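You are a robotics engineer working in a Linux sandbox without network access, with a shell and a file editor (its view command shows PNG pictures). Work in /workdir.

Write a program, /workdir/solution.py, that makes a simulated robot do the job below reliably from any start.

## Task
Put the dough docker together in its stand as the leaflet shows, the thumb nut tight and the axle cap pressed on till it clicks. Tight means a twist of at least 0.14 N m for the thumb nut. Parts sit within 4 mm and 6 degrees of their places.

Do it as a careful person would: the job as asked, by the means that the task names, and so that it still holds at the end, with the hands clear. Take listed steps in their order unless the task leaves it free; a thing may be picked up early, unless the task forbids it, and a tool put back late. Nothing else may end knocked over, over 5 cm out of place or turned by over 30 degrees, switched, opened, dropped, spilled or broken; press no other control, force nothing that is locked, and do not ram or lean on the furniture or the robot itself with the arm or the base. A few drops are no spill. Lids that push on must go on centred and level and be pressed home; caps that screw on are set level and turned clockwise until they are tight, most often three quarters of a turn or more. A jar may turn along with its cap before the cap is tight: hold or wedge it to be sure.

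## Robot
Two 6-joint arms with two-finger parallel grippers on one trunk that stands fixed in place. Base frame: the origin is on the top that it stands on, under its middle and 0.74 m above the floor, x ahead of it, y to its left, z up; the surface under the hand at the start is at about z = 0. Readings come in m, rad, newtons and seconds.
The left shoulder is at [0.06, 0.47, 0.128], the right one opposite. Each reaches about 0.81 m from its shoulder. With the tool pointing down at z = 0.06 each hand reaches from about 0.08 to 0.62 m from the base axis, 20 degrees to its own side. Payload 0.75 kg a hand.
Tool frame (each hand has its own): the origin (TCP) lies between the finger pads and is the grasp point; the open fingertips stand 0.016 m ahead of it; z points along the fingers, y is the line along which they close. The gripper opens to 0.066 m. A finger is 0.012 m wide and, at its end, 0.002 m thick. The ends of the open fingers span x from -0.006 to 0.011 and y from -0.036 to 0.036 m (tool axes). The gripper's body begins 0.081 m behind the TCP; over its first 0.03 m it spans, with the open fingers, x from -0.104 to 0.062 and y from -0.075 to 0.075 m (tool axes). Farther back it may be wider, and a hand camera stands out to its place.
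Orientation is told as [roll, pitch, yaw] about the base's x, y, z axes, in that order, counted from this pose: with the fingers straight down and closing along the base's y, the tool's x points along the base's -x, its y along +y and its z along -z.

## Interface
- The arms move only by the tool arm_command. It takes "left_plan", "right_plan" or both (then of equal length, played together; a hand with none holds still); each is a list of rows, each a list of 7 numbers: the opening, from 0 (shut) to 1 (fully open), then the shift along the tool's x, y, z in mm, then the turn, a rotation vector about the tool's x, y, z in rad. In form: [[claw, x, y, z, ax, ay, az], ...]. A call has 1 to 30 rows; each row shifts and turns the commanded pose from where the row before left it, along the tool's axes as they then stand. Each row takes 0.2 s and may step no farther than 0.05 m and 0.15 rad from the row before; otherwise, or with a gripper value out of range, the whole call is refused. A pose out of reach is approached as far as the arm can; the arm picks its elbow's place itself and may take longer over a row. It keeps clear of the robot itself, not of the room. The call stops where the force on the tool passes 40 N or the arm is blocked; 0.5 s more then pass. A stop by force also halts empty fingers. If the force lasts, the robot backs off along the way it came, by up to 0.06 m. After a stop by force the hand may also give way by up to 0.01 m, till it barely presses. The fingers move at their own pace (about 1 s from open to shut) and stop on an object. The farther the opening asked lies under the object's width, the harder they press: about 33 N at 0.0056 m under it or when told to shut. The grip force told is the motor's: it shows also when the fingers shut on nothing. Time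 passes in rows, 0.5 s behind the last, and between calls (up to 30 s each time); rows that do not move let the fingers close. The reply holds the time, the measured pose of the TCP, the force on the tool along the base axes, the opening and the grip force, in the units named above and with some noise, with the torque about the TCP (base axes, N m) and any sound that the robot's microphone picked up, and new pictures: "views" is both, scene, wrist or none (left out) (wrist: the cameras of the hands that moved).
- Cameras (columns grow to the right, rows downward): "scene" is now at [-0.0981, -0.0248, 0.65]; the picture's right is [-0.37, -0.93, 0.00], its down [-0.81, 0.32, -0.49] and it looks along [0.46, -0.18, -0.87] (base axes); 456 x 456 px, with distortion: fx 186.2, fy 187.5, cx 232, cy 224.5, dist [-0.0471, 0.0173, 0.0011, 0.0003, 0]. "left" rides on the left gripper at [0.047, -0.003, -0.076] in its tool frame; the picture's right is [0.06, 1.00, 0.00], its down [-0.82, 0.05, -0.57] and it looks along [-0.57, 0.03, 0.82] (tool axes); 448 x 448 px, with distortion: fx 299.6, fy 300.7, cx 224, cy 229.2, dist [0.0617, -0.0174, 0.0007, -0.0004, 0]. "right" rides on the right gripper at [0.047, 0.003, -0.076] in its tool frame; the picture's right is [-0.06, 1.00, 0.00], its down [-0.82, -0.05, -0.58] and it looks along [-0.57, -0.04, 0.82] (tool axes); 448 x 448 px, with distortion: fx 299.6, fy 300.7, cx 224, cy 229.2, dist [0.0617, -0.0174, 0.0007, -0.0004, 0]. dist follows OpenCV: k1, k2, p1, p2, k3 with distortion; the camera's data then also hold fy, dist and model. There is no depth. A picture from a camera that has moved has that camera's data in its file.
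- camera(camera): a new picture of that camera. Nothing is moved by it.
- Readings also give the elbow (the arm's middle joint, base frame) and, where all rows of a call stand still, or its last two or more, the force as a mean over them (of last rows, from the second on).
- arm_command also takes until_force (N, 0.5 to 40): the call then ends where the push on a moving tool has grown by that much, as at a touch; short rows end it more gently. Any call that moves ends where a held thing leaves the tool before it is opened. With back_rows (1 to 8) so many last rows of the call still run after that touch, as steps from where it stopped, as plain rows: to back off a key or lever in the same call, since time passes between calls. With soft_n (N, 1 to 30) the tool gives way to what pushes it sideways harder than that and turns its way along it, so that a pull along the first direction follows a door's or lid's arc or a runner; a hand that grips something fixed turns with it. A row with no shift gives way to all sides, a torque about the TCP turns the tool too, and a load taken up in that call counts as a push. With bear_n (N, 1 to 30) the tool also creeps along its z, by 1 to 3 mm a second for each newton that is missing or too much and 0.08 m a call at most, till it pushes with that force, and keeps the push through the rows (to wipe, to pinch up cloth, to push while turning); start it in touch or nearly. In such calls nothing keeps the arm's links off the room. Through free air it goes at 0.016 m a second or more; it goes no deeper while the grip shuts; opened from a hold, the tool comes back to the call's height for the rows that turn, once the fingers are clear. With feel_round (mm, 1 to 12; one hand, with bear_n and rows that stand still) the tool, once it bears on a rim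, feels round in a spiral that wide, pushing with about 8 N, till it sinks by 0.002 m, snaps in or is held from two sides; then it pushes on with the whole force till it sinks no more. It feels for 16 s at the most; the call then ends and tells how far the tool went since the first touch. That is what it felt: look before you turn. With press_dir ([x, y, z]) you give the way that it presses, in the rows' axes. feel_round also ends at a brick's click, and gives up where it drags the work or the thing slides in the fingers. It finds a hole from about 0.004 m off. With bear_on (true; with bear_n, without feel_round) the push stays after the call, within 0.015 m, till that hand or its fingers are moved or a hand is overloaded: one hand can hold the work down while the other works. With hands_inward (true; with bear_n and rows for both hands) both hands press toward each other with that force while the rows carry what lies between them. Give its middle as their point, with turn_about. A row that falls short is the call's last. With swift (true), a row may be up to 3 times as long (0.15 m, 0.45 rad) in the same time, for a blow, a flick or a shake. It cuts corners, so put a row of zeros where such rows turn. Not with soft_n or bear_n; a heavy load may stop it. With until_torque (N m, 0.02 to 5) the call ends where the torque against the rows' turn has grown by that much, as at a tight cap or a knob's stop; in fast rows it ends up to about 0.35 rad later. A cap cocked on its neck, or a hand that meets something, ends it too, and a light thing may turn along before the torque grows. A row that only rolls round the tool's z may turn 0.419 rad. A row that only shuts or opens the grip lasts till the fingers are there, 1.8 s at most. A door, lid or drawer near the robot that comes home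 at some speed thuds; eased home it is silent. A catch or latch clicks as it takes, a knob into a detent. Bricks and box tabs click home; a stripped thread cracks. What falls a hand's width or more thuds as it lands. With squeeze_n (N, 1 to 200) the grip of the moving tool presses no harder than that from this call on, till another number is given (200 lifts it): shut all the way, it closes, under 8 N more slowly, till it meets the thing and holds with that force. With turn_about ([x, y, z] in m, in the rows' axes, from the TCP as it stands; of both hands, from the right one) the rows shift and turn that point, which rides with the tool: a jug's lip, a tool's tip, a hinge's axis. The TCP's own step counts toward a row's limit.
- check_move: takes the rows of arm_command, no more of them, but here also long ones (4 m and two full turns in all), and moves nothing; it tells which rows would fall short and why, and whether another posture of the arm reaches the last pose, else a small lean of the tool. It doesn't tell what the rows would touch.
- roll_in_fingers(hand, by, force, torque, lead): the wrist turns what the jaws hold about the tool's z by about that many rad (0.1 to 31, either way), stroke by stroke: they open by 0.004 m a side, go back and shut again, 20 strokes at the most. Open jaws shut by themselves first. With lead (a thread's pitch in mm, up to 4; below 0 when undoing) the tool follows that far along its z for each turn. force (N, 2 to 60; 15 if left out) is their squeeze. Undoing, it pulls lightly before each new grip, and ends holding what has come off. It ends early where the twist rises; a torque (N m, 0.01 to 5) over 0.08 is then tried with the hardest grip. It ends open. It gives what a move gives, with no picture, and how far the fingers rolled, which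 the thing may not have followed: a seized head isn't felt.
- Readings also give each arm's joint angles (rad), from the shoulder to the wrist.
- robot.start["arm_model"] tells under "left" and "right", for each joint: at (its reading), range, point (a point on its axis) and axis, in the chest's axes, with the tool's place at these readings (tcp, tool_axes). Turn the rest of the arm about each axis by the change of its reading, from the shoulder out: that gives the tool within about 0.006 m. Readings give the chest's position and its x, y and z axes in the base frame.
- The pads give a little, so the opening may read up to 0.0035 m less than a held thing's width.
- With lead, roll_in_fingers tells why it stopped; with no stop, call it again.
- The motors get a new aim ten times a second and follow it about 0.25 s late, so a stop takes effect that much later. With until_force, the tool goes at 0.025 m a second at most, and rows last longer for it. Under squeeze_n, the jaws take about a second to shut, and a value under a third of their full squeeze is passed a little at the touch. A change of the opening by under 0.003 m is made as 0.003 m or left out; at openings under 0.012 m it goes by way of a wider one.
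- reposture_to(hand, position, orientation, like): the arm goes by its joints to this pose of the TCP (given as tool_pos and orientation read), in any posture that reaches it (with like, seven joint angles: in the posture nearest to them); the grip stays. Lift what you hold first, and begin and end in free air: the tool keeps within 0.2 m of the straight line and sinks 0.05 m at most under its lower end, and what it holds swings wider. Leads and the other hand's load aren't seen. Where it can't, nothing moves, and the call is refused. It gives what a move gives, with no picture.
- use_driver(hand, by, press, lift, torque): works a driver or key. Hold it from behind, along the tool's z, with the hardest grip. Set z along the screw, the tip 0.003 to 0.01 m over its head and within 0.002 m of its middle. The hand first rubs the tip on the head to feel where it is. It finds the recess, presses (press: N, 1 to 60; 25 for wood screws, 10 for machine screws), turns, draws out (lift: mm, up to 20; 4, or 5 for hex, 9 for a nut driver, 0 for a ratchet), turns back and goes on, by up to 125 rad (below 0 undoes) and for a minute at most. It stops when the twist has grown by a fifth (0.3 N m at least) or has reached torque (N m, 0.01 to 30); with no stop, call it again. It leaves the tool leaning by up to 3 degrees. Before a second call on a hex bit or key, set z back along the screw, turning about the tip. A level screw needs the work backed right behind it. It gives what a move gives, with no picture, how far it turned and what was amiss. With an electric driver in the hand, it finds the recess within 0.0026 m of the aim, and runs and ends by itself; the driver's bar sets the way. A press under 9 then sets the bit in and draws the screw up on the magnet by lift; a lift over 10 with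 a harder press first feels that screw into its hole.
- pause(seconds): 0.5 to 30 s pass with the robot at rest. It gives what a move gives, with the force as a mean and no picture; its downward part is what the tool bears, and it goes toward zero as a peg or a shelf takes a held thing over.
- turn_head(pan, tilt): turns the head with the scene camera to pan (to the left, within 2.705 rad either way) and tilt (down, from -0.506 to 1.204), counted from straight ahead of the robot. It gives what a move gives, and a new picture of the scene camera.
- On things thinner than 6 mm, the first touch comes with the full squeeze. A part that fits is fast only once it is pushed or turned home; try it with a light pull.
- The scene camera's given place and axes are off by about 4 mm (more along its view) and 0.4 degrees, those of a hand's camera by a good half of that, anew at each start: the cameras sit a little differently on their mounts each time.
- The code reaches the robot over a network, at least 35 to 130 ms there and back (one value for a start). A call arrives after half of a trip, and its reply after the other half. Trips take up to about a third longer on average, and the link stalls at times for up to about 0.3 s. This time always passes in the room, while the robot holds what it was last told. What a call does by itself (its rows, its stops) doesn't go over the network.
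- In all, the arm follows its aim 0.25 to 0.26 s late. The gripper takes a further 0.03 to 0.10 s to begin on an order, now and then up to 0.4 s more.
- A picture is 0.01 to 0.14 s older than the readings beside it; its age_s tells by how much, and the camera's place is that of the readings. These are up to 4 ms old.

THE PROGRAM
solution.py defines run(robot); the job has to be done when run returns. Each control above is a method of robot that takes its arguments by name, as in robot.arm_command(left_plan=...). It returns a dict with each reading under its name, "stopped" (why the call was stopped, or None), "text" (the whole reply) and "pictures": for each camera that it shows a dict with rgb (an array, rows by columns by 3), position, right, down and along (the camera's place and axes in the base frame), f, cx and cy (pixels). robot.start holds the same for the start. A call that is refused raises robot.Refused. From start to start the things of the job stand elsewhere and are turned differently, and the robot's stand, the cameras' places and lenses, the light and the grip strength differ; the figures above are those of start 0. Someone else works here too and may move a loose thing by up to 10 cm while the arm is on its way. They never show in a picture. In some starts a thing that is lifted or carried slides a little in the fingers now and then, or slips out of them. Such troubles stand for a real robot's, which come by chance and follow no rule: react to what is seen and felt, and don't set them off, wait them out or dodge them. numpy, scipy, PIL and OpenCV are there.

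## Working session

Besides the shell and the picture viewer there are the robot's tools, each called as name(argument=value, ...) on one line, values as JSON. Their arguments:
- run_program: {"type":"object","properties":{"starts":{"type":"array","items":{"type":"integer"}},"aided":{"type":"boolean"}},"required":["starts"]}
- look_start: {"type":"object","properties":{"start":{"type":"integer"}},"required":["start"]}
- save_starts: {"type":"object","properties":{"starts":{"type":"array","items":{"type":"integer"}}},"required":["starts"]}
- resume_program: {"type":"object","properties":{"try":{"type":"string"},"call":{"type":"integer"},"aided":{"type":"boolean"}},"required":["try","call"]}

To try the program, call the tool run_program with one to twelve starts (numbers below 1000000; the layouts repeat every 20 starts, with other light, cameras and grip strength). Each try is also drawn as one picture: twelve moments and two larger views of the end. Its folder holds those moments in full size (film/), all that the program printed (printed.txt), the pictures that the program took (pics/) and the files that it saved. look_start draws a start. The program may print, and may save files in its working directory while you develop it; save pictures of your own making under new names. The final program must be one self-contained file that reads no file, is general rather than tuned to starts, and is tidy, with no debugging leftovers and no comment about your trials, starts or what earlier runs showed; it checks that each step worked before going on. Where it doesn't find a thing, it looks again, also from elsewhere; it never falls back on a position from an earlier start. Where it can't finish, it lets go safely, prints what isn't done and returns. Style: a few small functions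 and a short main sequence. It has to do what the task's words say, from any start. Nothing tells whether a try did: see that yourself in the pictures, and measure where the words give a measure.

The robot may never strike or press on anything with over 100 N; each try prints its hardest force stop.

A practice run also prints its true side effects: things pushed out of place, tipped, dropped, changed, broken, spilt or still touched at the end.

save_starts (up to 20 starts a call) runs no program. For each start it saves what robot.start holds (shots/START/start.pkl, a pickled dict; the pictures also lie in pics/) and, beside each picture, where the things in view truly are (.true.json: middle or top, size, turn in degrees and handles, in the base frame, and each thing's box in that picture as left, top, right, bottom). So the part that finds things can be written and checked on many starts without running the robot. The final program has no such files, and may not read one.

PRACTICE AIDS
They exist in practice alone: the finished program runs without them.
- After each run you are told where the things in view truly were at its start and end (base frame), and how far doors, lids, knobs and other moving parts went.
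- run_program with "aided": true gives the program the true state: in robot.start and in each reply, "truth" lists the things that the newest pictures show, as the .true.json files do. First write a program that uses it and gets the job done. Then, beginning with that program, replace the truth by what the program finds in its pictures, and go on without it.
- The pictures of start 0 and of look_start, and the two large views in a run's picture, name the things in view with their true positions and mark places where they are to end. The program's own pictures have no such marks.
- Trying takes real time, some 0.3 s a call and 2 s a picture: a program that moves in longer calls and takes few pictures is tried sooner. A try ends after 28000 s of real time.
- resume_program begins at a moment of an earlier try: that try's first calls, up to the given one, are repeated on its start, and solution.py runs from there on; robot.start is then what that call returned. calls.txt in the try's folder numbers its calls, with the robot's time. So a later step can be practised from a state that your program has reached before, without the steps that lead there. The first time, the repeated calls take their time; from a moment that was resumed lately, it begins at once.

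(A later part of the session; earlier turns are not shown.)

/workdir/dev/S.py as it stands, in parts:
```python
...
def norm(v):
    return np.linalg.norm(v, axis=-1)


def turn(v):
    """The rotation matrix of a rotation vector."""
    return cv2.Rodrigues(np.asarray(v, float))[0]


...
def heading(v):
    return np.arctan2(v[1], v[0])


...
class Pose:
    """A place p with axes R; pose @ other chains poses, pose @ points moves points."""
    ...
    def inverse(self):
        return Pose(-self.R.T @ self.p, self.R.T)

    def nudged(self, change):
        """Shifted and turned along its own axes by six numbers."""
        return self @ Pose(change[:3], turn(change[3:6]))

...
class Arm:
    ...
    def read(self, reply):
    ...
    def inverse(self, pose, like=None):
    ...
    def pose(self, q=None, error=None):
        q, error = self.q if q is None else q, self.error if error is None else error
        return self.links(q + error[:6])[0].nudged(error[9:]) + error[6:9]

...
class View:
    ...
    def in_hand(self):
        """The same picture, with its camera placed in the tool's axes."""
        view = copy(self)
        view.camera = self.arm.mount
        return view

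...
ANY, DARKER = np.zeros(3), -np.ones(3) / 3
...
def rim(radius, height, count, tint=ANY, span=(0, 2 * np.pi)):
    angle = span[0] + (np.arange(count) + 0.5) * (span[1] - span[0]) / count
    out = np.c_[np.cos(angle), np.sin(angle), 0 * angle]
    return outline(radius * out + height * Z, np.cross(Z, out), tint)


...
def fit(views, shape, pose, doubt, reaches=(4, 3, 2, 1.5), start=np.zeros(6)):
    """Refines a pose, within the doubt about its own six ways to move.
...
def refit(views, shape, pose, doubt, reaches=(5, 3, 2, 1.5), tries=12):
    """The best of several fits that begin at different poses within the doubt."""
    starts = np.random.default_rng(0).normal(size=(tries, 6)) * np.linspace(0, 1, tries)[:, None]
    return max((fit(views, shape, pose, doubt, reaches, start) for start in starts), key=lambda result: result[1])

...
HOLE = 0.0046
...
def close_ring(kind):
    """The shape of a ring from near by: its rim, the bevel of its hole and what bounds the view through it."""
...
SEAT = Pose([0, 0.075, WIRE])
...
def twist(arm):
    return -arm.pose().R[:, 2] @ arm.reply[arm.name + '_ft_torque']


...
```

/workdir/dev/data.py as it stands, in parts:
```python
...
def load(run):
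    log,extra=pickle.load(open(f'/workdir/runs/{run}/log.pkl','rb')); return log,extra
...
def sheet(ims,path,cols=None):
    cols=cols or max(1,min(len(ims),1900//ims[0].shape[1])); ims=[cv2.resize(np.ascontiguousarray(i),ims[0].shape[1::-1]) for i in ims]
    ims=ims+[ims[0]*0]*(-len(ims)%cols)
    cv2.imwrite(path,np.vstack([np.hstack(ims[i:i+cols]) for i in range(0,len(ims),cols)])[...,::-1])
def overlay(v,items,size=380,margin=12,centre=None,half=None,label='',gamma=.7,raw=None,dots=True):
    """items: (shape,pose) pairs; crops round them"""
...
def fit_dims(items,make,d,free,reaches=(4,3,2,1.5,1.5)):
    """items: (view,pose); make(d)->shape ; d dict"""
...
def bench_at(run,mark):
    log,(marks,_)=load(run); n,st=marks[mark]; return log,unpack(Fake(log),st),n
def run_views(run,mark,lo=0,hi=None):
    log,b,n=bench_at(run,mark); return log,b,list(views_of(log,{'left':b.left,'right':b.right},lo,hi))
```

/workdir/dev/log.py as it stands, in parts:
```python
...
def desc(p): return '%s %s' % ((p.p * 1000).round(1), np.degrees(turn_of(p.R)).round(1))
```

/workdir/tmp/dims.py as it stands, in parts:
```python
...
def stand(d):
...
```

```bash
cd /workdir; cat > tmp/a1.py <<'E'
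import sys; sys.path.insert(0,'dev')
from data import *
log,b,n=bench_at('022_start22','ring11')
seat=b.stand@SEAT; a=b.right
for i in range(n,548):
    nm,k,r=log[i]
    a.read(r)
    p=seat.inverse()@a.pose()
    print(i,nm[:6],len(k.get('right_plan',[])),(p.p*1000).round(1),'q6 %.2f'%a.q[5],'z',p.R[:,2].round(3),'gap %.1f'%(a.gap*1000),'F',np.round(r['right_ft_force'],0),'T %.2f'%twist(a),'grip',r['right_grip_force'],(r['stopped'] or '')[:40],list(r.get('pictures',{})))
E
python3 tmp/a1.py
```

```text
470 arm_co 1 [-36.3  30.4 204.3] q6 2.13 z [-0.273  0.367 -0.889] gap 50.3 F [ -3. -12.  -6.] T 0.00 grip 0.0  ['right']
471 arm_co 2 [-36.3  30.7 204.5] q6 2.14 z [-0.271  0.369 -0.889] gap 41.4 F [-1. -9. -3.] T -0.01 grip 0.0  []
472 arm_co 19 [ 153.  -197.1   54. ] q6 2.02 z [-0.001  0.003 -1.   ] gap 41.4 F [2. 1. 5.] T -0.06 grip 0.1  []
473 arm_co 1 [ 153.2 -197.    52.9] q6 2.02 z [-0.001  0.003 -1.   ] gap 41.4 F [1. 1. 5.] T -0.07 grip 0.0  ['right']
474 arm_co 4 [ 157.8 -199.5   34. ] q6 2.04 z [ 0.012 -0.012 -1.   ] gap 41.4 F [1. 1. 5.] T -0.06 grip 0.0  []
475 arm_co 5 [ 157.4 -198.4   25. ] q6 2.03 z [ 0.007 -0.008 -1.   ] gap 41.4 F [-0.  2.  4.] T 0.03 grip 0.1  []
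476 arm_co 5 [ 156.1 -197.9   21.8] q6 2.03 z [ 0.008 -0.004 -1.   ] gap 41.4 F [1. 1. 4.] T 0.04 grip 0.1  []
477 arm_co 4 [ 154.1 -196.7   17.3] q6 2.02 z [-0.    -0.001 -1.   ] gap 41.4 F [2. 1. 5.] T -0.01 grip 0.0  []
478 arm_co 4 [ 153.1 -196.8   16.5] q6 2.02 z [-0.001 -0.002 -1.   ] gap 41.4 F [ 0. -1.  3.] T -0.04 grip 0.1  []
479 arm_co 6 [ 154.1 -195.9    4.5] q6 2.01 z [-0.     0.002 -1.   ] gap 41.4 F [2. 1. 3.] T 0.02 grip 0.1  []
480 arm_co 2 [ 153.5 -196.     3. ] q6 2.01 z [-0.003 -0.001 -1.   ] gap 27.7 F [-3. -2.  5.] T -0.01 grip 28.6  []
481 arm_co 6 [ 153.4 -195.6   15.5] q6 2.01 z [-0.006 -0.003 -1.   ] gap 27.7 F [-0.  0. -6.] T 0.03 grip 27.4  []
482 arm_co 5 [ 152.5 -195.6   55. ] q6 2.01 z [-0.008 -0.003 -1.   ] gap 27.7 F [ 1.  0. -7.] T 0.01 grip 28.1  []
483 arm_co 1 [ 152.7 -195.4   55.3] q6 2.01 z [-0.008 -0.003 -1.   ] gap 27.7 F [ 1.  0. -7.] T 0.02 grip 27.9  ['right']
484 arm_co 15 [ 18.3 -16.1 215.7] q6 1.89 z [ 0.04  -0.017 -0.999] gap 27.7 F [ -4. -16.  -8.] T 0.02 grip 28.0  []
485 arm_co 4 [ 16.4 -13.  197.7] q6 1.89 z [ 0.032 -0.006 -0.999] gap 27.7 F [ 5. 18.  5.] T -0.02 grip 28.0  []
486 arm_co 1 [ 16.3 -13.  197.8] q6 1.89 z [ 0.032 -0.006 -0.999] gap 27.7 F [ 5. 17.  5.] T -0.04 grip 28.0  ['right']
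487 arm_co 8 [-52.1  34.8 198.8] q6 2.04 z [ 0.039 -0.017 -0.999] gap 27.7 F [ -2. -19.  -8.] T 0.04 grip 28.2  []
488 arm_co 1 [-52.2  34.9 198.9] q6 2.04 z [ 0.039 -0.017 -0.999] gap 27.7 F [ -0. -18.  -9.] T 0.06 grip 28.2  ['right']
489 arm_co 8 [  1.7  -0.3 199.5] q6 1.92 z [ 0.071 -0.031 -0.997] gap 27.7 F [ 1.  9. -0.] T 0.02 grip 28.0  []
490 arm_co 5 [ -3.2  -0.1 199.3] q6 1.94 z [ 0.068 -0.032 -0.997] gap 27.7 F [ 3. 16.  5.] T -0.01 grip 28.3  []
491 arm_co 6 [ -6.1   1.7 191.6] q6 1.95 z [ 0.068 -0.031 -0.997] gap 27.7 F [ 4. 18.  5.] T 0.01 grip 27.6  []
492 arm_co 4 [ -8.3   2.1 190.9] q6 1.95 z [ 0.055 -0.026 -0.998] gap 27.7 F [ 3. 18.  5.] T -0.03 grip 28.6  []
493 arm_co 5 [ -8.3   2.8 190.5] q6 1.96 z [ 0.057 -0.014 -0.998] gap 27.7 F [ 4. 18.  7.] T 0.02 grip 27.9  []
494 arm_co 7 [ -8.5   1.9 184.5] q6 1.97 z [ 0.061  0.001 -0.998] gap 27.7 F [ 3. 18.  7.] T 0.03 grip 28.5  []
495 arm_co 5 [ -8.6   1.5 193. ] q6 1.96 z [ 0.058 -0.013 -0.998] gap 27.7 F [ -3. -15.  -8.] T -0.01 grip 27.9  []
496 arm_co 4 [ 14.4 -12.4 199.4] q6 1.91 z [ 0.061 -0.02  -0.998] gap 27.7 F [ 3. 17.  4.] T -0.00 grip 28.0  []
497 arm_co 1 [ 14.5 -12.6 199.4] q6 1.91 z [ 0.061 -0.02  -0.998] gap 27.7 F [ 3. 16.  4.] T 0.02 grip 27.7  ['right']
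498 arm_co 8 [-53.4  35.7 201.3] q6 2.04 z [ 0.055 -0.024 -0.998] gap 27.7 F [ -1. -20.  -9.] T 0.00 grip 27.7  []
499 arm_co 1 [-53.5  35.7 201.4] q6 2.04 z [ 0.055 -0.024 -0.998] gap 27.7 F [ -1. -20.  -8.] T 0.01 grip 28.2  ['right']
500 arm_co 8 [ -1.3   0.  200.8] q6 1.94 z [ 0.072 -0.04  -0.997] gap 27.7 F [ 2. 20.  7.] T -0.00 grip 28.0  []
501 arm_co 5 [ -3.    1.2 197.3] q6 1.94 z [ 0.07  -0.037 -0.997] gap 27.7 F [ 4. 19.  5.] T -0.01 grip 28.6  []
502 arm_co 5 [ -5.    1.6 192.3] q6 1.94 z [ 0.07  -0.033 -0.997] gap 27.7 F [ 3. 18.  6.] T -0.04 grip 28.0  []
503 arm_co 4 [ -8.1   2.6 192.5] q6 1.95 z [ 0.058 -0.026 -0.998] gap 27.7 F [ 3. 17.  5.] T -0.01 grip 27.9  []
504 arm_co 4 [ -8.1   3.2 191.8] q6 1.95 z [ 0.059 -0.024 -0.998] gap 27.7 F [ 3. 18.  5.] T -0.06 grip 27.4  []
505 arm_co 8 [ -9.    3.2 184.5] q6 1.96 z [ 0.057 -0.004 -0.998] gap 27.7 F [ 3. 17.  8.] T -0.02 grip 28.5  []
506 arm_co 5 [ -9.4   2.1 191.7] q6 1.95 z [ 0.055 -0.017 -0.998] gap 27.7 F [ -2. -16.  -8.] T 0.04 grip 27.7  []
507 arm_co 4 [ 15.1 -12.6 201.2] q6 1.89 z [ 0.059 -0.03  -0.998] gap 27.7 F [ 1.  8. -2.] T 0.01 grip 28.5  []
508 arm_co 1 [ 15.2 -13.  201.4] q6 1.89 z [ 0.061 -0.032 -0.998] gap 27.7 F [ 1.  6. -2.] T 0.01 grip 27.7  ['right']
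509 arm_co 8 [-54.8  38.7 201. ] q6 2.05 z [ 0.058 -0.021 -0.998] gap 27.7 F [ -0. -20.  -9.] T -0.01 grip 27.8  []
510 arm_co 1 [-54.8  38.8 201.1] q6 2.05 z [ 0.058 -0.021 -0.998] gap 27.7 F [ -1. -18.  -9.] T 0.02 grip 28.4  ['right']
511 arm_co 8 [  0.7  -0.2 198.7] q6 1.93 z [ 0.073 -0.04  -0.997] gap 27.7 F [ 2. 16.  3.] T -0.02 grip 28.1  []
512 arm_co 5 [ -3.    0.2 195. ] q6 1.94 z [ 0.07  -0.037 -0.997] gap 27.7 F [ 3. 19.  5.] T -0.04 grip 28.5  []
513 arm_co 5 [ -5.7   1.5 193.1] q6 1.94 z [ 0.06  -0.032 -0.998] gap 27.7 F [ 3. 18.  5.] T -0.03 grip 28.1  []
514 arm_co 5 [ -7.1   2.  190.2] q6 1.95 z [ 0.057 -0.027 -0.998] gap 27.7 F [ 4. 18.  4.] T -0.03 grip 28.4  []
515 arm_co 4 [ -7.9   2.8 189.4] q6 1.95 z [ 0.056 -0.022 -0.998] gap 27.7 F [ 3. 18.  6.] T -0.08 grip 28.5  []
516 arm_co 7 [ -9.3   2.  178.2] q6 1.96 z [ 0.057 -0.016 -0.998] gap 27.7 F [ 4. 18.  4.] T 0.01 grip 27.3  []
517 arm_co 5 [ -8.8   1.8 164.9] q6 1.96 z [ 0.058 -0.017 -0.998] gap 27.7 F [ 2. 18.  5.] T -0.00 grip 27.7  []
518 arm_co 2 [ -7.5   1.5 165.4] q6 1.96 z [ 0.057 -0.011 -0.998] gap 39.7 F [ 2. 16.  5.] T -0.06 grip 0.1  []
519 arm_co 6 [-11.2   1.1 203. ] q6 1.95 z [ 0.055 -0.015 -0.998] gap 39.7 F [ -2. -17.  -8.] T 0.03 grip 0.1  []
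520 arm_co 2 [-11.2   1.3 203.2] q6 1.95 z [ 0.055 -0.019 -0.998] gap 49.8 F [ -3. -14.  -7.] T 0.01 grip 0.0  []
521 arm_co 7 [ 29.7 -22.9 224.9] q6 1.71 z [-0.363  0.275 -0.89 ] gap 49.8 F [ 7. 15.  5.] T -0.07 grip 0.0  []
522 arm_co 4 [ 27.9 -22.2 207.2] q6 1.67 z [-0.369  0.275 -0.888] gap 49.8 F [ 8. 13.  5.] T -0.03 grip 0.0  []
523 arm_co 1 [ 27.7 -22.3 207.3] q6 1.67 z [-0.369  0.274 -0.888] gap 49.8 F [ 7. 12.  4.] T -0.05 grip 0.0  ['right']
524 arm_co 8 [-40.1  27.6 205.8] q6 1.85 z [-0.371  0.277 -0.886] gap 49.8 F [ -3. -13.  -4.] T 0.01 grip 0.0  []
525 arm_co 1 [-39.8  28.6 205.8] q6 1.85 z [-0.369  0.28  -0.886] gap 49.8 F [ -4. -13.  -6.] T 0.05 grip 0.0  ['right']
526 arm_co 2 [-39.8  28.7 206. ] q6 1.85 z [-0.369  0.28  -0.886] gap 49.8 F [ -4. -11.  -5.] T 0.01 grip 0.1  []
527 arm_co 8 [ 34.9  -9.1 207.7] q6 1.68 z [-0.383  0.268 -0.884] gap 49.8 F [ -7. -12.  -6.] T -0.02 grip 0.1  []
528 arm_co 1 [ 34.9  -9.1 207.8] q6 1.68 z [-0.383  0.268 -0.884] gap 49.8 F [ -7. -12.  -5.] T 0.06 grip 0.1  ['right']
529 arm_co 8 [-30.3  42.2 209.3] q6 1.87 z [-0.366  0.277 -0.889] gap 49.8 F [ -4. -15.  -6.] T 0.06 grip 0.2  []
530 arm_co 1 [-30.3  42.3 209.4] q6 1.87 z [-0.366  0.277 -0.889] gap 49.8 F [ -4. -14.  -6.] T 0.02 grip 0.0  ['right']
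531 arm_co 2 [-30.4  42.5 209.4] q6 1.87 z [-0.365  0.278 -0.889] gap 59.7 F [ -2. -10.  -3.] T -0.02 grip 0.0  []
532 arm_co 29 [ -2.8  -1.8 226.5] q6 -0.27 z [-0.006 -0.009 -1.   ] gap 59.7 F [ -4. -16.  -8.] T -0.03 grip 0.0  []
533 arm_co 7 [  9.5  -1.  176.3] q6 -0.29 z [ 0.017  0.004 -1.   ] gap 59.9 F [ 2. 13.  6.] T -0.10 grip 0.0  []
534 arm_co 5 [  7.4  -1.9 176.2] q6 -0.28 z [ 0.016  0.005 -1.   ] gap 59.5 F [ 5. 13.  8.] T -0.04 grip 0.1  []
535 arm_co 6 [  6.3  -2.1 176.3] q6 -0.28 z [ 0.016  0.021 -1.   ] gap 59.1 F [ 6. 11. 16.] T 0.01 grip 0.1  []
536 arm_co 6 [  2.   -1.3 176.2] q6 -0.29 z [ 0.014  0.045 -0.999] gap 59.1 F [ 6.  9. 23.] T -0.00 grip 0.1  []
537 arm_co 6 [ -2.6  -0.1 176.3] q6 -0.28 z [ 0.013  0.061 -0.998] gap 59.3 F [ 6.  6. 31.] T 0.05 grip 0.1  []
538 arm_co 2 [-10.9   1.9 176. ] q6 -0.27 z [ 0.003  0.068 -0.998] gap 27.2 F [ 1.  2. 25.] T -0.03 grip 28.2  []
539 arm_co 26 [ -8.2   4.6 176.2] q6 2.83 z [ 0.009  0.061 -0.998] gap 6.8 F [ 1.  3. 24.] T 0.15 grip 28.6  []
540 arm_co 2 [-13.4   4.2 175.6] q6 2.85 z [ 0.006  0.053 -0.999] gap 58.7 F [-4. -8. 18.] T -0.02 grip 0.0  []
541 arm_co 27 [-24.    7.9 167.1] q6 -0.25 z [-0.026  0.07  -0.997] gap 61.0 F [-6.  9. 16.] T -0.48 grip 3.7  []
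542 arm_co 5 [ 10.3  -1.4 180.4] q6 -0.31 z [ 0.03  -0.004 -1.   ] gap 60.2 F [-8. -8. 24.] T -0.20 grip 1.9  []
543 arm_co 6 [  8.4  -2.3 180. ] q6 -0.30 z [ 0.024  0.001 -1.   ] gap 59.7 F [-2. -8. -4.] T -0.06 grip 0.6 stopped in row 4 (right hand): the force []
544 arm_co 2 [  9.   -3.1 181.9] q6 -0.30 z [ 0.025 -0.001 -1.   ] gap 65.7 F [ -3. -13.  -7.] T 0.02 grip 0.1  []
545 arm_co 4 [  8.6  -2.2 199.4] q6 -0.30 z [ 0.029 -0.009 -1.   ] gap 65.7 F [ -3. -17.  -7.] T 0.01 grip 0.0  []
546 arm_co 2 [  8.6  -1.8 199.3] q6 -0.30 z [ 0.029 -0.011 -1.   ] gap 49.8 F [0. 1. 3.] T -0.02 grip 0.2  []
547 arm_co 18 [ 24.4 -22.2 224.7] q6 1.70 z [-0.373  0.275 -0.886] gap 49.8 F [ 8. 14.  6.] T 0.01 grip 0.0  []
```

```bash
cd /workdir; cat > tmp/a2.py <<'E'
import sys; sys.path.insert(0,'dev')
from data import *
log,b,V=run_views('022_start22','ring11',471,532)
print([v.i for v in V])
ims=[]
for v in V:
    if v.i<480: continue
    ims.append(overlay(v,[],size=470,centre=np.array([224,200.]),half=150,label=v.i))
sheet(ims,'tmp/a.png',4)
E
python3 tmp/a2.py
```

```text
[473, 483, 486, 488, 497, 499, 508, 510, 523, 525, 528, 530]
```

View /workdir/tmp/a.png

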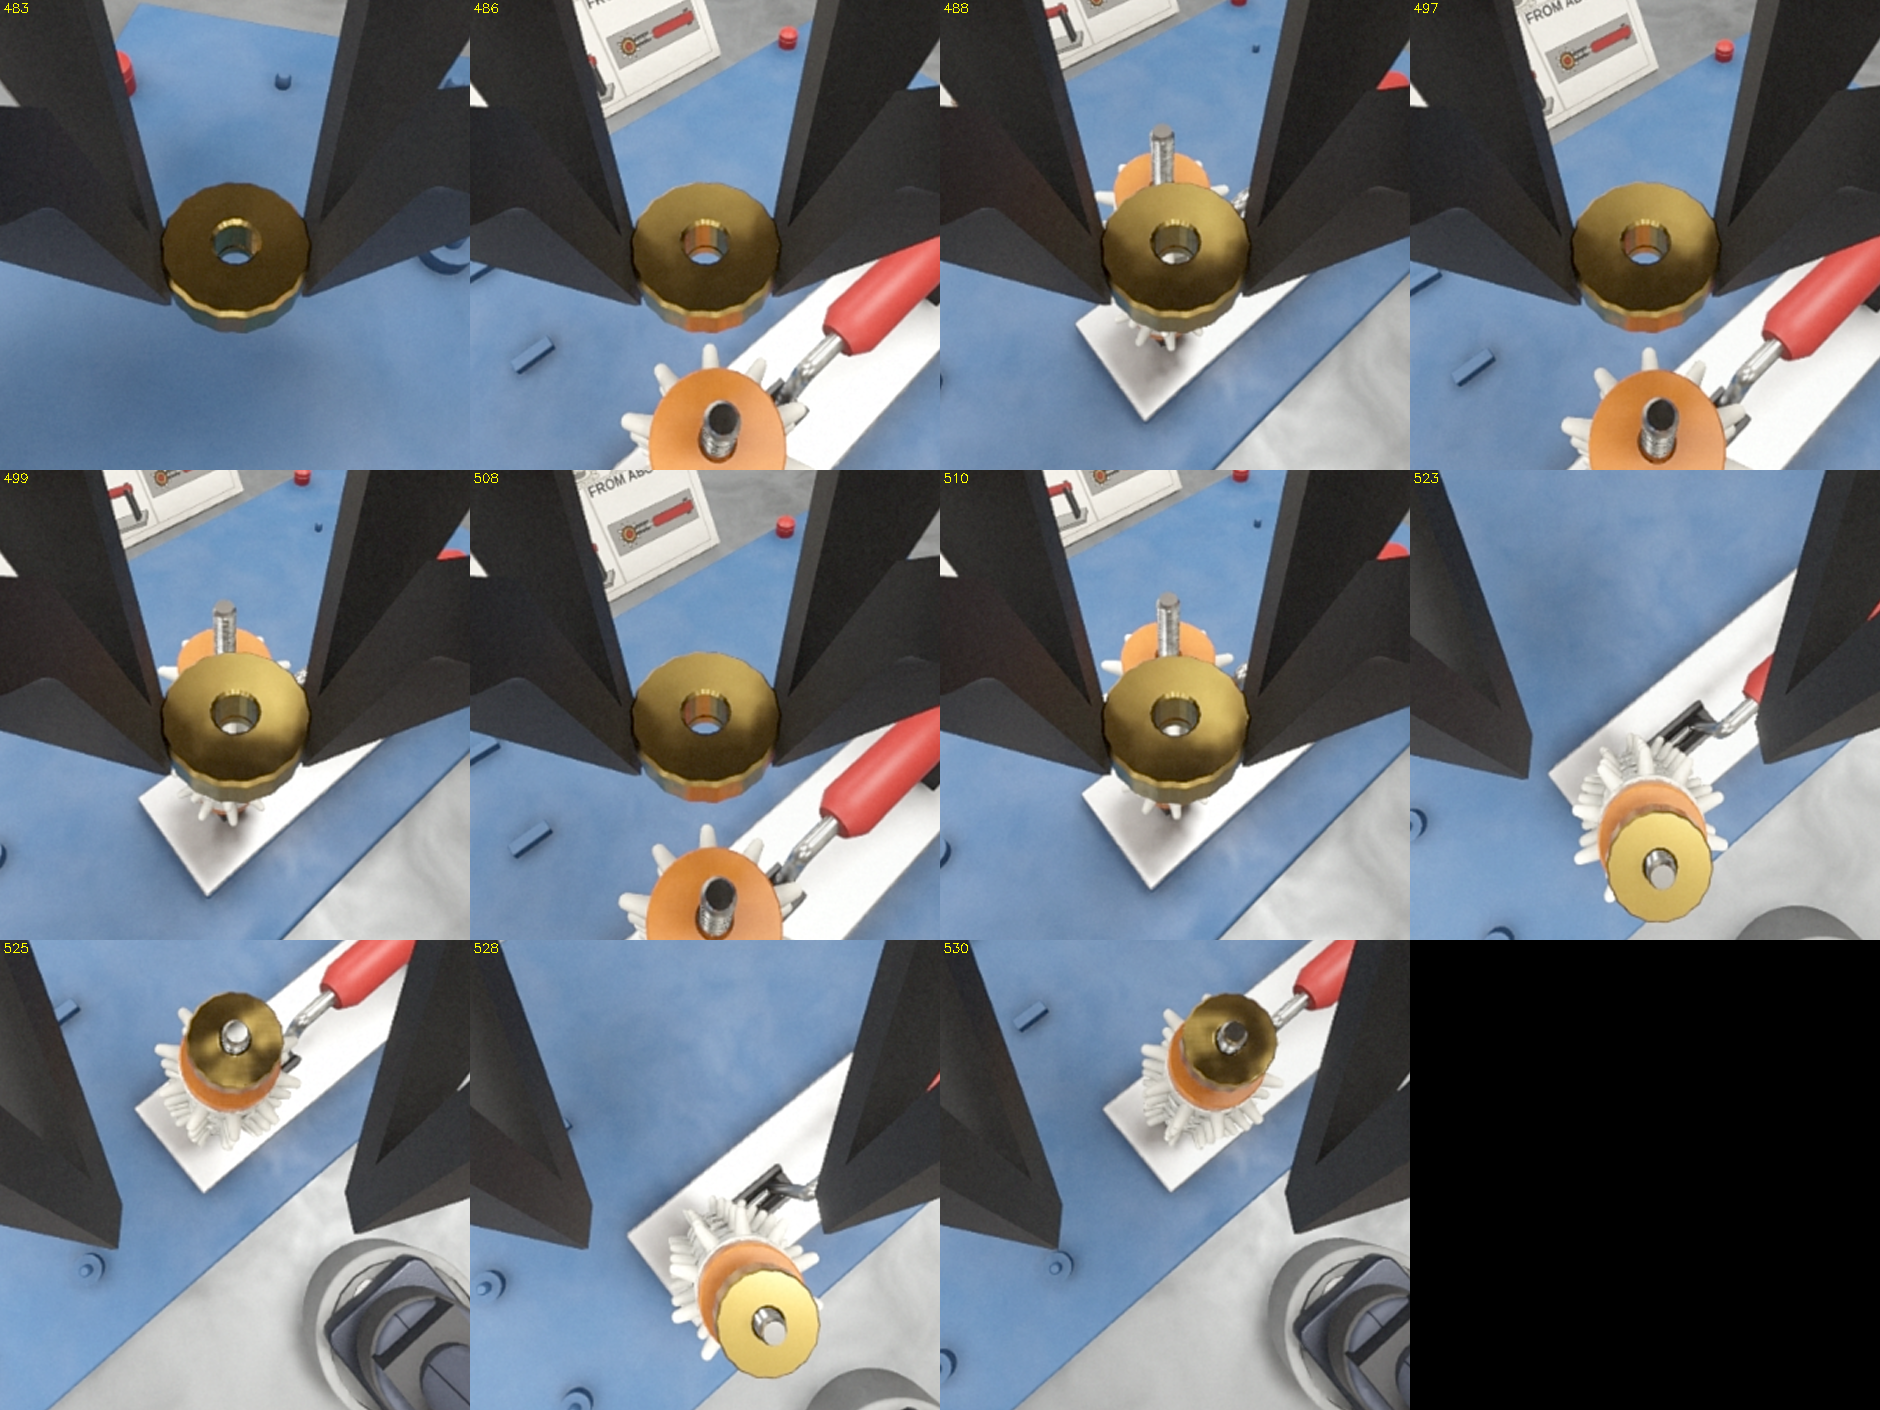

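```bash
cd /workdir; cat > tmp/a3.py <<'E'
import sys; sys.path.insert(0,'dev')
from data import *
log,b,V=run_views('022_start22','ring11',471,512)
V=[v for v in V if v.i>480]
held=Pose([0.002,0,0.0125-0.007],turn(np.pi*X))
ims=[]
for v in V[:4]:
    h=v.in_hand(); h.raw=v.raw
    for f in (fit([h],close_ring('nut'),held,[0.001,0.001,0.0005,0.015,0.015,0],(4,2,1.5,1)),refit([h],close_ring('nut'),held,[0.002,0.002,0.0015,0.08,0.08,0],(8,4,2,1.5,1),20)):
        print(v.i,desc(held.inverse()@f[0]),f[1])
        ims.append(overlay(h,[(close_ring('nut'),f[0])],size=470,label=v.i))
sheet(ims,'tmp/a.png',4)
E
python3 tmp/a3.py
```

```text
483 [-1.   0.1  0.2] [0.1 0.4 0. ] 0.4782608695652174
483 [-2.1  0.2 -0.7] [-0.5 -1.2  0. ] 0.6142857142857143
486 [-1.1  0.2  0.2] [0.2 0.4 0. ] 0.4857142857142857
486 [-2.   0.1 -0.4] [ 0.2 -1.2  0. ] 0.6714285714285714
488 [-1.2  0.1  0.2] [0.1 0.5 0. ] 0.6376811594202898
488 [-2.   0.2 -0.2] [ 0.2 -1.1  0. ] 0.7428571428571429
497 [-1.1  0.1  0.2] [0.2 0.4 0. ] 0.6521739130434783
497 [-2.2  0.1 -0.7] [-0. -1.  0.] 0.8169014084507042
```

View /workdir/tmp/a.png

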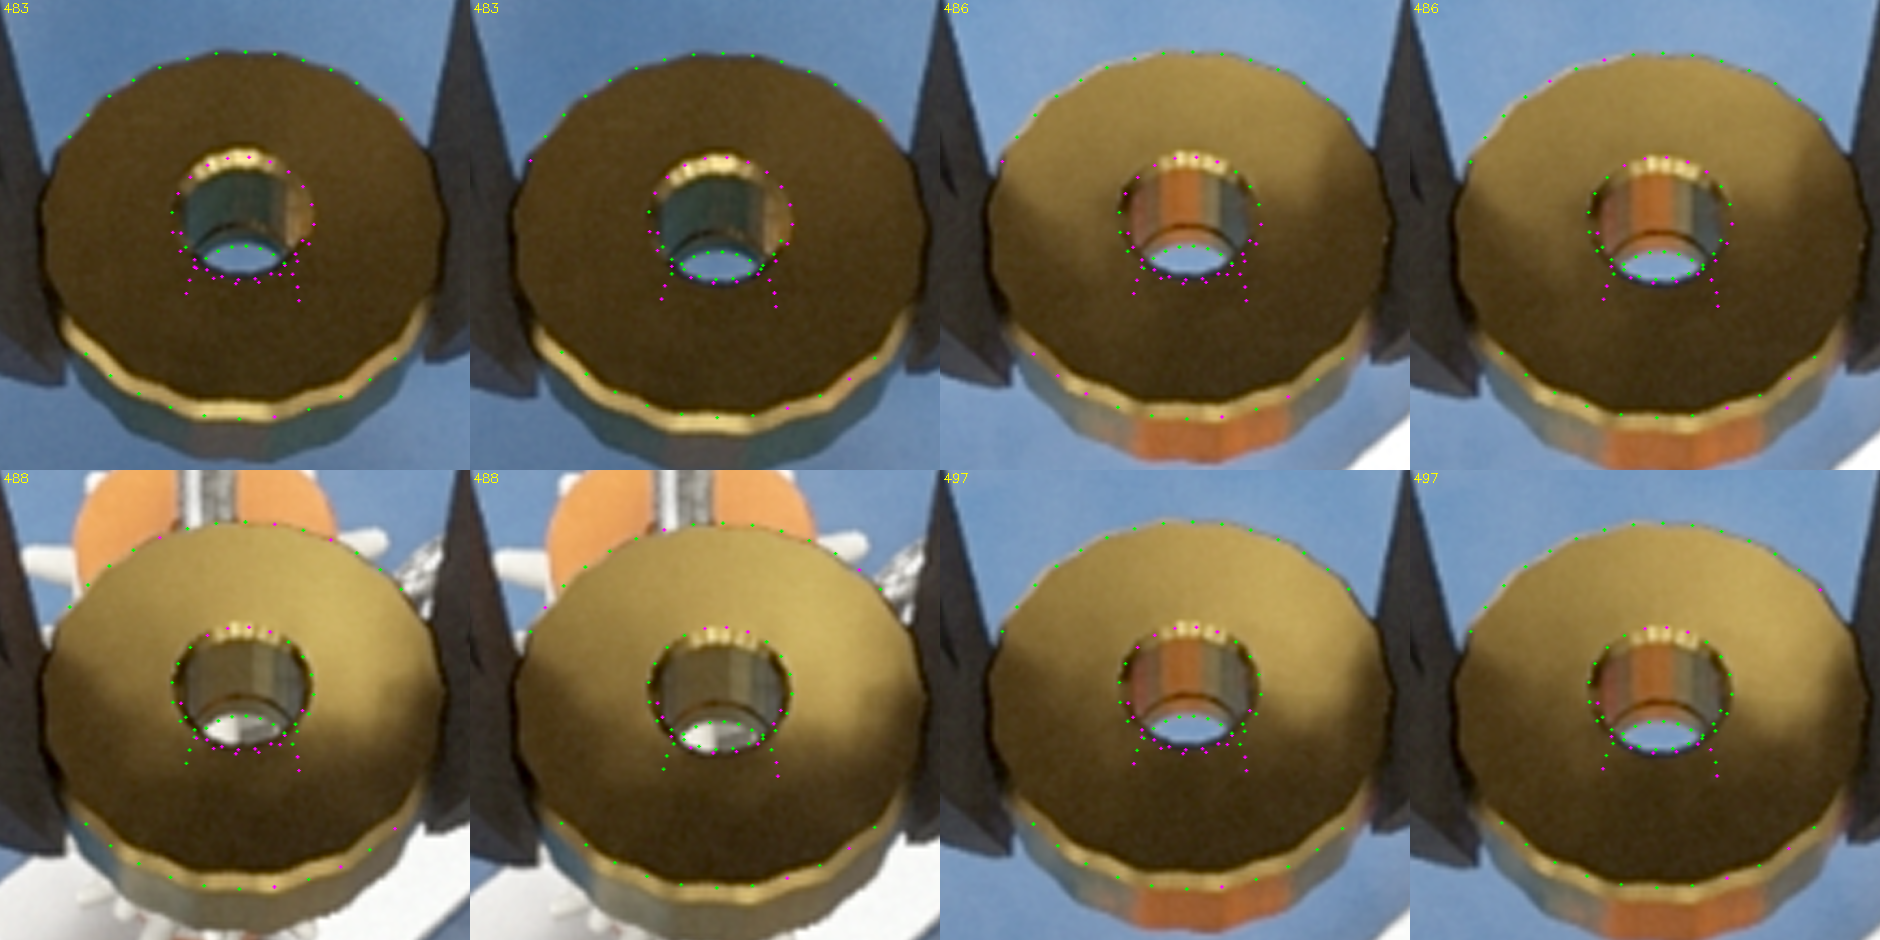

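```bash
cd /workdir; cat > tmp/a4.py <<'E'
import sys; sys.path.insert(0,'dev')
from data import *
log,b,n=bench_at('022_start22','ring11')
a=b.right
for i in (493,494,504,505,515,516):
    a.read(log[i-1][2]); q0=a.q.copy(); t0=a.told
    nm,k,r=log[i]; a.read(r)
    P=t0
    for row in k['right_plan']: P=P.nudged(np.r_[np.array(row[1:4])/1000,row[4:]])
    print(i,'asked',((a.inverse(P,q0)-q0)*1000).round(1),'got',((a.q-q0)*1000).round(1),r['right_ft_force'],r['right_ft_torque'])
E
python3 tmp/a4.py; grep -o '"name": "[^"]*"' -h shots/1/pics/*scene.true.json | sort | uniq -c; python3 - <<'E'
import json,glob
for f in glob.glob('/workdir/shots/1/pics/*scene.true.json'):
    d=json.load(open(f))
    for t in (d if isinstance(d,list) else d.get('things',d)):
        if 'nut' in str(t.get('name')) or 'cap' in str(t.get('name')): print(t)
E
```

```text
493 asked [ -0.   -9.5  17.7   0.  -18.8   7.1] got [  0.2  -8.9  15.7   0.3 -19.4   8.4] [4.3, 18.3, 6.6] [-0.25, 0.11, 0.0]
494 asked [ -0.1 -10.9  56.    0.1 -45.7   6.9] got [  0.3 -21.8  55.9  -0.1 -49.    8.2] [2.7, 18.4, 7.1] [-0.24, 0.1, 0.02]
504 asked [  0.2  -2.1  10.6   0.  -10.4   0.5] got [ 0.5  0.5  1.5 -0.7 -3.8  0.7] [2.6, 17.9, 5.0] [-0.23, -0.02, -0.07]
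505 asked [ -0.1 -13.9  65.    0.1 -54.2   6.1] got [ -0.3 -25.1  65.3   5.9 -60.3   6.1] [3.0, 17.4, 7.8] [-0.21, -0.01, -0.03]
515 asked [ 1.8 -3.3  8.1  0.7 -8.4  0.8] got [ 1.3 -1.5  5.3  1.8 -7.7  0.4] [3.1, 17.6, 5.5] [-0.22, 0.0, -0.09]
516 asked [ -0.1 -12.2  57.2   0.1 -47.3   6.4] got [  2.4 -18.4  67.6   0.6 -55.8   7.9] [3.8, 17.8, 4.3] [-0.23, 0.13, -0.01]
      1 "name": "axle cap"
      1 "name": "docker frame"
      1 "name": "docker stand"
      1 "name": "dough docker leaflet"
      2 "name": "end disc"
      5 "name": "pin wheel"
      4 "name": "spacer"
      1 "name": "thumb nut"
{'name': 'thumb nut', 'centre': [0.383, -0.234, 0.019], 'size': [0.03, 0.029, 0.014], 'yaw': 124.0, 'tilt': 0, 'foot_top_z': [0.012, 0.026], 'box': [268, 203, 277, 211]}
{'name': 'axle cap', 'centre': [0.391, -0.313, 0.021], 'size': [0.018, 0.018, 0.017], 'yaw': 108.0, 'tilt': 0, 'foot_top_z': [0.012, 0.029], 'box': [289, 201, 295, 207]}
```

```bash
cd /workdir; for r in 018_start20 018_start24 018_start25 018_start27 018_start31 022_start22; do echo $r; grep -a "^  tip" runs/$r/printed.txt | head -26 | sed 's/  tip //' | tr -s ' ' | tr '\n' ' ' | cut -c1-700; echo; done; ls runs/017_start1 runs/022_start22 | head -30
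```

```text
018_start20

018_start24

018_start25

018_start27

018_start31

022_start22
[-0.7 1.2 -0.4] 0.68 [-2.9 1.4 -0.7] 0.67 [-3.2 -0.4 1.1] 0.6 [-3. -0.2 1.2] 0.52 [-2.9 1.6 0. ] 0.64 [-4.1 1.7 -0.4] 0.65 [-4.3 -0.4 0.6] 0.53 [-3.6 -0.5 0.6] 0.52 [-3.2 1.6 -0.5] 0.69 [-3.6 1.4 -0.6] 0.64 [-3.5 -0.9 0.4] 0.62 [-5.2 -1.4 0.2] 0.56 [-5.3 0.4 -0.9] 0.69 [-3.9 1.2 -1.1] 0.65 [-4.5 -0.2 0.8] 0.61 [-2.6 -0.9 1.7] 0.51 [-2.1 0.8 -0.5] 0.68 [-3.1 1.5 0.6] 0.69 [-2.6 -0.7 0.7] 0.65 [-4.4 -0.6 -0.5] 0.58 [-4.8 1.3 -0.5] 0.73 [-12.4 -2.7 -3.6] 0.4 [-6.5 1.6 -0.4] 0.73 [-6.9 1.9 0.4] 0.51 [-7. 2.3 0.2] 0.56 [-6.9 1.8 -0.9] 0.51 

runs/017_start1:
calls.txt
film
film.png
log.pkl
pics
printed.txt
solution.py

runs/022_start22:
calls.txt
film
film.png
log.pkl
pics
printed.txt
solution.py
```

```bash
cd /workdir; tail -n 45 runs/017_start1/printed.txt | cut -c1-200; cat dev/e9.py | tail -40
```

```text
begin z 207.0 q6 -1.24 F 3.5 T 0.047 nut ([0.166, -0.007, 0.197], -145.0, 1) stand ([0.17, -0.08, 0.064], -90.0, 0)
down z 198.8 q6 -1.24 F 4.0 T 0.026 nut ([0.165, -0.007, 0.188], -145.0, 1) stand ([0.17, -0.08, 0.064], -90.0, 0)
down z 192.6 q6 -1.24 F 3.0 T -0.013 nut ([0.166, -0.006, 0.182], -145.0, 1) stand ([0.17, -0.08, 0.064], -90.0, 0)
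down z 191.3 q6 -1.24 F 8.4 T 0.023 nut ([0.165, -0.006, 0.181], -145.0, 2) stand ([0.17, -0.08, 0.064], -90.0, 0)
turned z 191.4 q6 2.65 F -3.0 T -0.095 nut ([0.166, -0.007, 0.182], -7.0, 1) stand ([0.17, -0.08, 0.064], -90.0, 0)
regrip z 190.2 q6 -2.54 F 0.5 T -0.021 nut ([0.168, -0.006, 0.181], -4.0, 1) stand ([0.17, -0.08, 0.064], -90.0, 0)
turned z 189.2 q6 2.55 F 0.7 T -0.033 nut ([0.166, -0.006, 0.18], 71.0, 1) stand ([0.17, -0.08, 0.064], -90.0, 0)
regrip z 189.6 q6 -2.64 F -0.4 T -0.019 nut ([0.169, -0.006, 0.18], 71.0, 0) stand ([0.17, -0.08, 0.064], -90.0, 0)
turned z 189.0 q6 2.76 F 0.6 T -0.070 nut ([0.166, -0.004, 0.18], 131.0, 1) stand ([0.17, -0.08, 0.064], -90.0, 0)
regrip z 187.2 q6 -2.43 F 0.3 T -0.018 nut ([0.169, -0.006, 0.178], 134.0, 0) stand ([0.17, -0.08, 0.064], -90.0, 0)
turned z 188.3 q6 2.65 F -3.6 T -0.050 nut ([0.165, -0.004, 0.18], -151.0, 2) stand ([0.17, -0.08, 0.064], -90.0, 0)
regrip z 187.0 q6 -2.54 F -0.4 T -0.010 nut ([0.17, -0.006, 0.178], -148.0, 0) stand ([0.17, -0.08, 0.064], -90.0, 0)
turned z 186.5 q6 2.56 F -4.8 T -0.058 nut ([0.166, -0.004, 0.178], -73.0, 1) stand ([0.17, -0.08, 0.064], -90.0, 0)
regrip z 186.8 q6 -2.64 F 2.6 T 0.012 nut ([0.169, -0.006, 0.177], -72.0, 0) stand ([0.17, -0.08, 0.064], -90.0, 0)
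turned z 185.5 q6 2.76 F 1.0 T -0.058 nut ([0.166, -0.005, 0.176], -13.0, 1) stand ([0.17, -0.08, 0.064], -90.0, 0)
regrip z 186.1 q6 -2.44 F -0.4 T 0.012 nut ([0.169, -0.006, 0.176], -12.0, 0) stand ([0.17, -0.08, 0.064], -90.0, 0)
turned z 184.8 q6 2.66 F 1.0 T -0.052 nut ([0.167, -0.004, 0.175], 65.0, 1) stand ([0.17, -0.08, 0.064], -90.0, 0)
regrip z 184.8 q6 -2.54 F -0.2 T -0.030 nut ([0.171, -0.006, 0.174], 65.0, 0) stand ([0.17, -0.08, 0.064], -90.0, 0)
  [50] stopped: stopped in row 15 (right hand): the torque grew by the amount asked; the commanded pose is now the m
turned z 185.7 q6 1.28 F 0.0 T 0.310 nut ([0.158, -0.007, 0.176], -143.0, 4) stand ([0.169, -0.08, 0.064], -89.0, 0)
mark snug 51 t=985
step z 185.7 q6 1.28 F 0.2 T -0.226 nut ([0.158, -0.007, 0.176], -143.0, 4) stand ([0.169, -0.08, 0.064], -89.0, 0)
step z 185.4 q6 1.31 F 3.9 T -0.269 nut ([0.158, -0.007, 0.175], -143.0, 4) stand ([0.169, -0.081, 0.064], -89.0, 0)
step z 184.7 q6 1.35 F 1.1 T -0.377 nut ([0.159, -0.007, 0.175], -143.0, 3) stand ([0.169, -0.081, 0.064], -89.0, 0)
step z 184.7 q6 1.38 F -3.1 T -0.396 nut ([0.159, -0.007, 0.175], -143.0, 3) stand ([0.169, -0.081, 0.064], -89.0, 0)
step z 185.0 q6 1.43 F -2.9 T -0.305 nut ([0.159, -0.007, 0.175], -143.0, 3) stand ([0.169, -0.081, 0.064], -89.0, 0)
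step z 184.7 q6 1.50 F 0.0 T 0.009 nut ([0.157, -0.006, 0.175], -143.0, 4) stand ([0.169, -0.08, 0.064], -89.0, 0)
step z 184.8 q6 1.53 F 2.4 T 0.034 nut ([0.158, -0.006, 0.175], -143.0, 4) stand ([0.169, -0.08, 0.064], -89.0, 0)
step z 184.7 q6 1.57 F 4.0 T -0.038 nut ([0.158, -0.005, 0.174], -143.0, 4) stand ([0.169, -0.08, 0.064], -89.0, 0)
step z 184.4 q6 1.61 F 0.5 T -0.041 nut ([0.158, -0.005, 0.174], -143.0, 4) stand ([0.169, -0.08, 0.064], -89.0, 0)
  [70] stopped: stopped in row 2 (right hand): the held thing left the tool; the commanded pose is now the measured 
step z 184.4 q6 1.65 F 3.3 T 0.043 nut ([0.155, 0.001, 0.173], -138.0, 5) stand ([0.168, -0.08, 0.064], -89.0, 0)
step z 184.4 q6 1.69 F 5.0 T 0.041 nut ([0.156, 0.001, 0.173], -138.0, 5) stand ([0.169, -0.08, 0.064], -89.0, 0)
step z 184.3 q6 1.73 F 1.9 T 0.029 nut ([0.157, 0.001, 0.173], -138.0, 5) stand ([0.169, -0.08, 0.064], -89.0, 0)
step z 184.3 q6 1.77 F 0.6 T 0.002 nut ([0.157, 0.001, 0.173], -138.0, 5) stand ([0.169, -0.08, 0.064], -89.0, 0)
step z 184.3 q6 1.81 F -1.3 T -0.014 nut ([0.157, 0.002, 0.173], -138.0, 5) stand ([0.169, -0.08, 0.064], -89.0, 0)
def run(robot):
    robot, bench = begin(robot)
    def tr(name):
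        for t in arm.reply['truth']:
            if name in t['name']: return t['centre'], t['yaw'], t['tilt']
    def say(s):
        arm.look(); r = arm.reply
        print(s, 'z %.1f' % (arm.pose().p[2] * 1000), 'q6 %.2f' % arm.q[5], 'F', r['right_ft_force'][2], 'T %.3f' % (arm.pose().R[:, 2] @ r['right_ft_torque']), 'nut', tr('nut'), 'stand', tr('stand'))
    try:
        arm = bench.right
        say('begin')
        for k in range(3):
            arm.creep(arm.pose() + -.008 * Z, 0 * Z, arm.way); say('down')
        for k in range(8):
            n = int((2.8 - arm.q[5]) / .3)
            r = arm.send([[0, 0, 0, 0, 0, .3]] * n + [[0] * 6], until_torque=0.12); say('turned')
            if r['stopped']: break
            arm.grip(.042)
            arm.send([[0, 0, 0, 0, 0, -.4]] * 13 + [[0, 0, 1.25, 0, 0, 0], [0] * 6])
            arm.grip(0); say('regrip')
        robot.mark('snug', bench)
        for k in range(14):
            arm.send([[0, 0, 0, 0, 0, .04]] + [[0] * 6]); say('step')
            if arm.q[5] > 2.95: break
    except Exception:
        print(traceback.format_exc()[-600:])
    robot.save()
```

```bash
cd /workdir; rm -rf src_ctx4; cp -r src src_ctx4
cat > tmp/a5.py <<'E'
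import sys; sys.path.insert(0,'dev')
from data import *
log,b,V=run_views('022_start22','ring11',471,512)
V=[v.in_hand() for v in V if v.i>480]
def make(d):
    def shape(eye):
        a=heading(eye)
        near,far=(a-1.2,a+1.2),(a+np.pi-1.3,a+np.pi+1.3)
        lens=np.arccos(min(1,norm(eye[:2])/eye[2]*(0.0126)/2/HOLE))*.8
        return np.vstack([rim(d['ro'],d['zo'],16,ANY,far),rim(d['ri'],0,16,ANY,near),rim(d['ro'],d['zo'],16,ANY,near),rim(d['rh'],0,12,ANY,(a+1.3,a+2*np.pi-1.3)),
          rim(d['h'],d['z1'],8,ANY,(a-lens,a+lens)),rim(d['h'],d['z2'],8,ANY,(a+np.pi-lens,a+np.pi+lens))])
    return shape
d=dict(ro=.0148,zo=-.0006,ri=.0141,rh=.0053,h=.0046,z1=-.0007,z2=-.0133)
held=Pose([0.0005,0,0.0125-0.007],turn(np.pi*X))
for _ in range(3):
    p,s,c=fit(V,make(d),held,[.001,.001,.001,.02,.02,0],(3,2,1.5,1)); print(desc(p),s)
    d=fit_dims([(v,p) for v in V],make,d,['ri','rh','z1','zo'],(2,1.5,1))
for v in V: print(desc(fit([v],make(d),held,[.001,.001,.001,.02,.02,0],(4,2,1.5,1))[0]))
sheet([overlay(v,[(make(d),p)],size=470) for v in V[:4]],'tmp/a.png',4)
E
python3 tmp/a5.py
```

```text
[ 1.3 -0.   4.1] [-179.8   -0.    -0.1] 0.7228144989339019
{'ri': 14.08, 'rh': 5.1, 'z1': 0.05, 'zo': -0.54} good 0.83
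[ 1.3 -0.   4. ] [-179.8   -0.    -0.1] 0.8614072494669509
{'ri': 14.05, 'rh': 5.1, 'z1': 0.06, 'zo': -0.55} good 0.85
[ 1.3 -0.   3.9] [-179.7   -0.    -0.2] 0.8679653679653679
{'ri': 14.03, 'rh': 5.1, 'z1': 0.08, 'zo': -0.56} good 0.86
[ 1.  -0.   4.6] [-180.    -0.    -0.4]
[ 1.  -0.   4.8] [-180.    -0.    -0.4]
[ 0.8 -0.   5. ] [180.    0.    0.6]
[ 1.  -0.1  4.7] [180.    0.    0.5]
[ 1.  -0.   4.7] [179.9   0.    0.4]
[ 1.  -0.   4.6] [-179.9   -0.    -0.5]
[1.  0.  5.6] [180.   -0.   -0.8]
```

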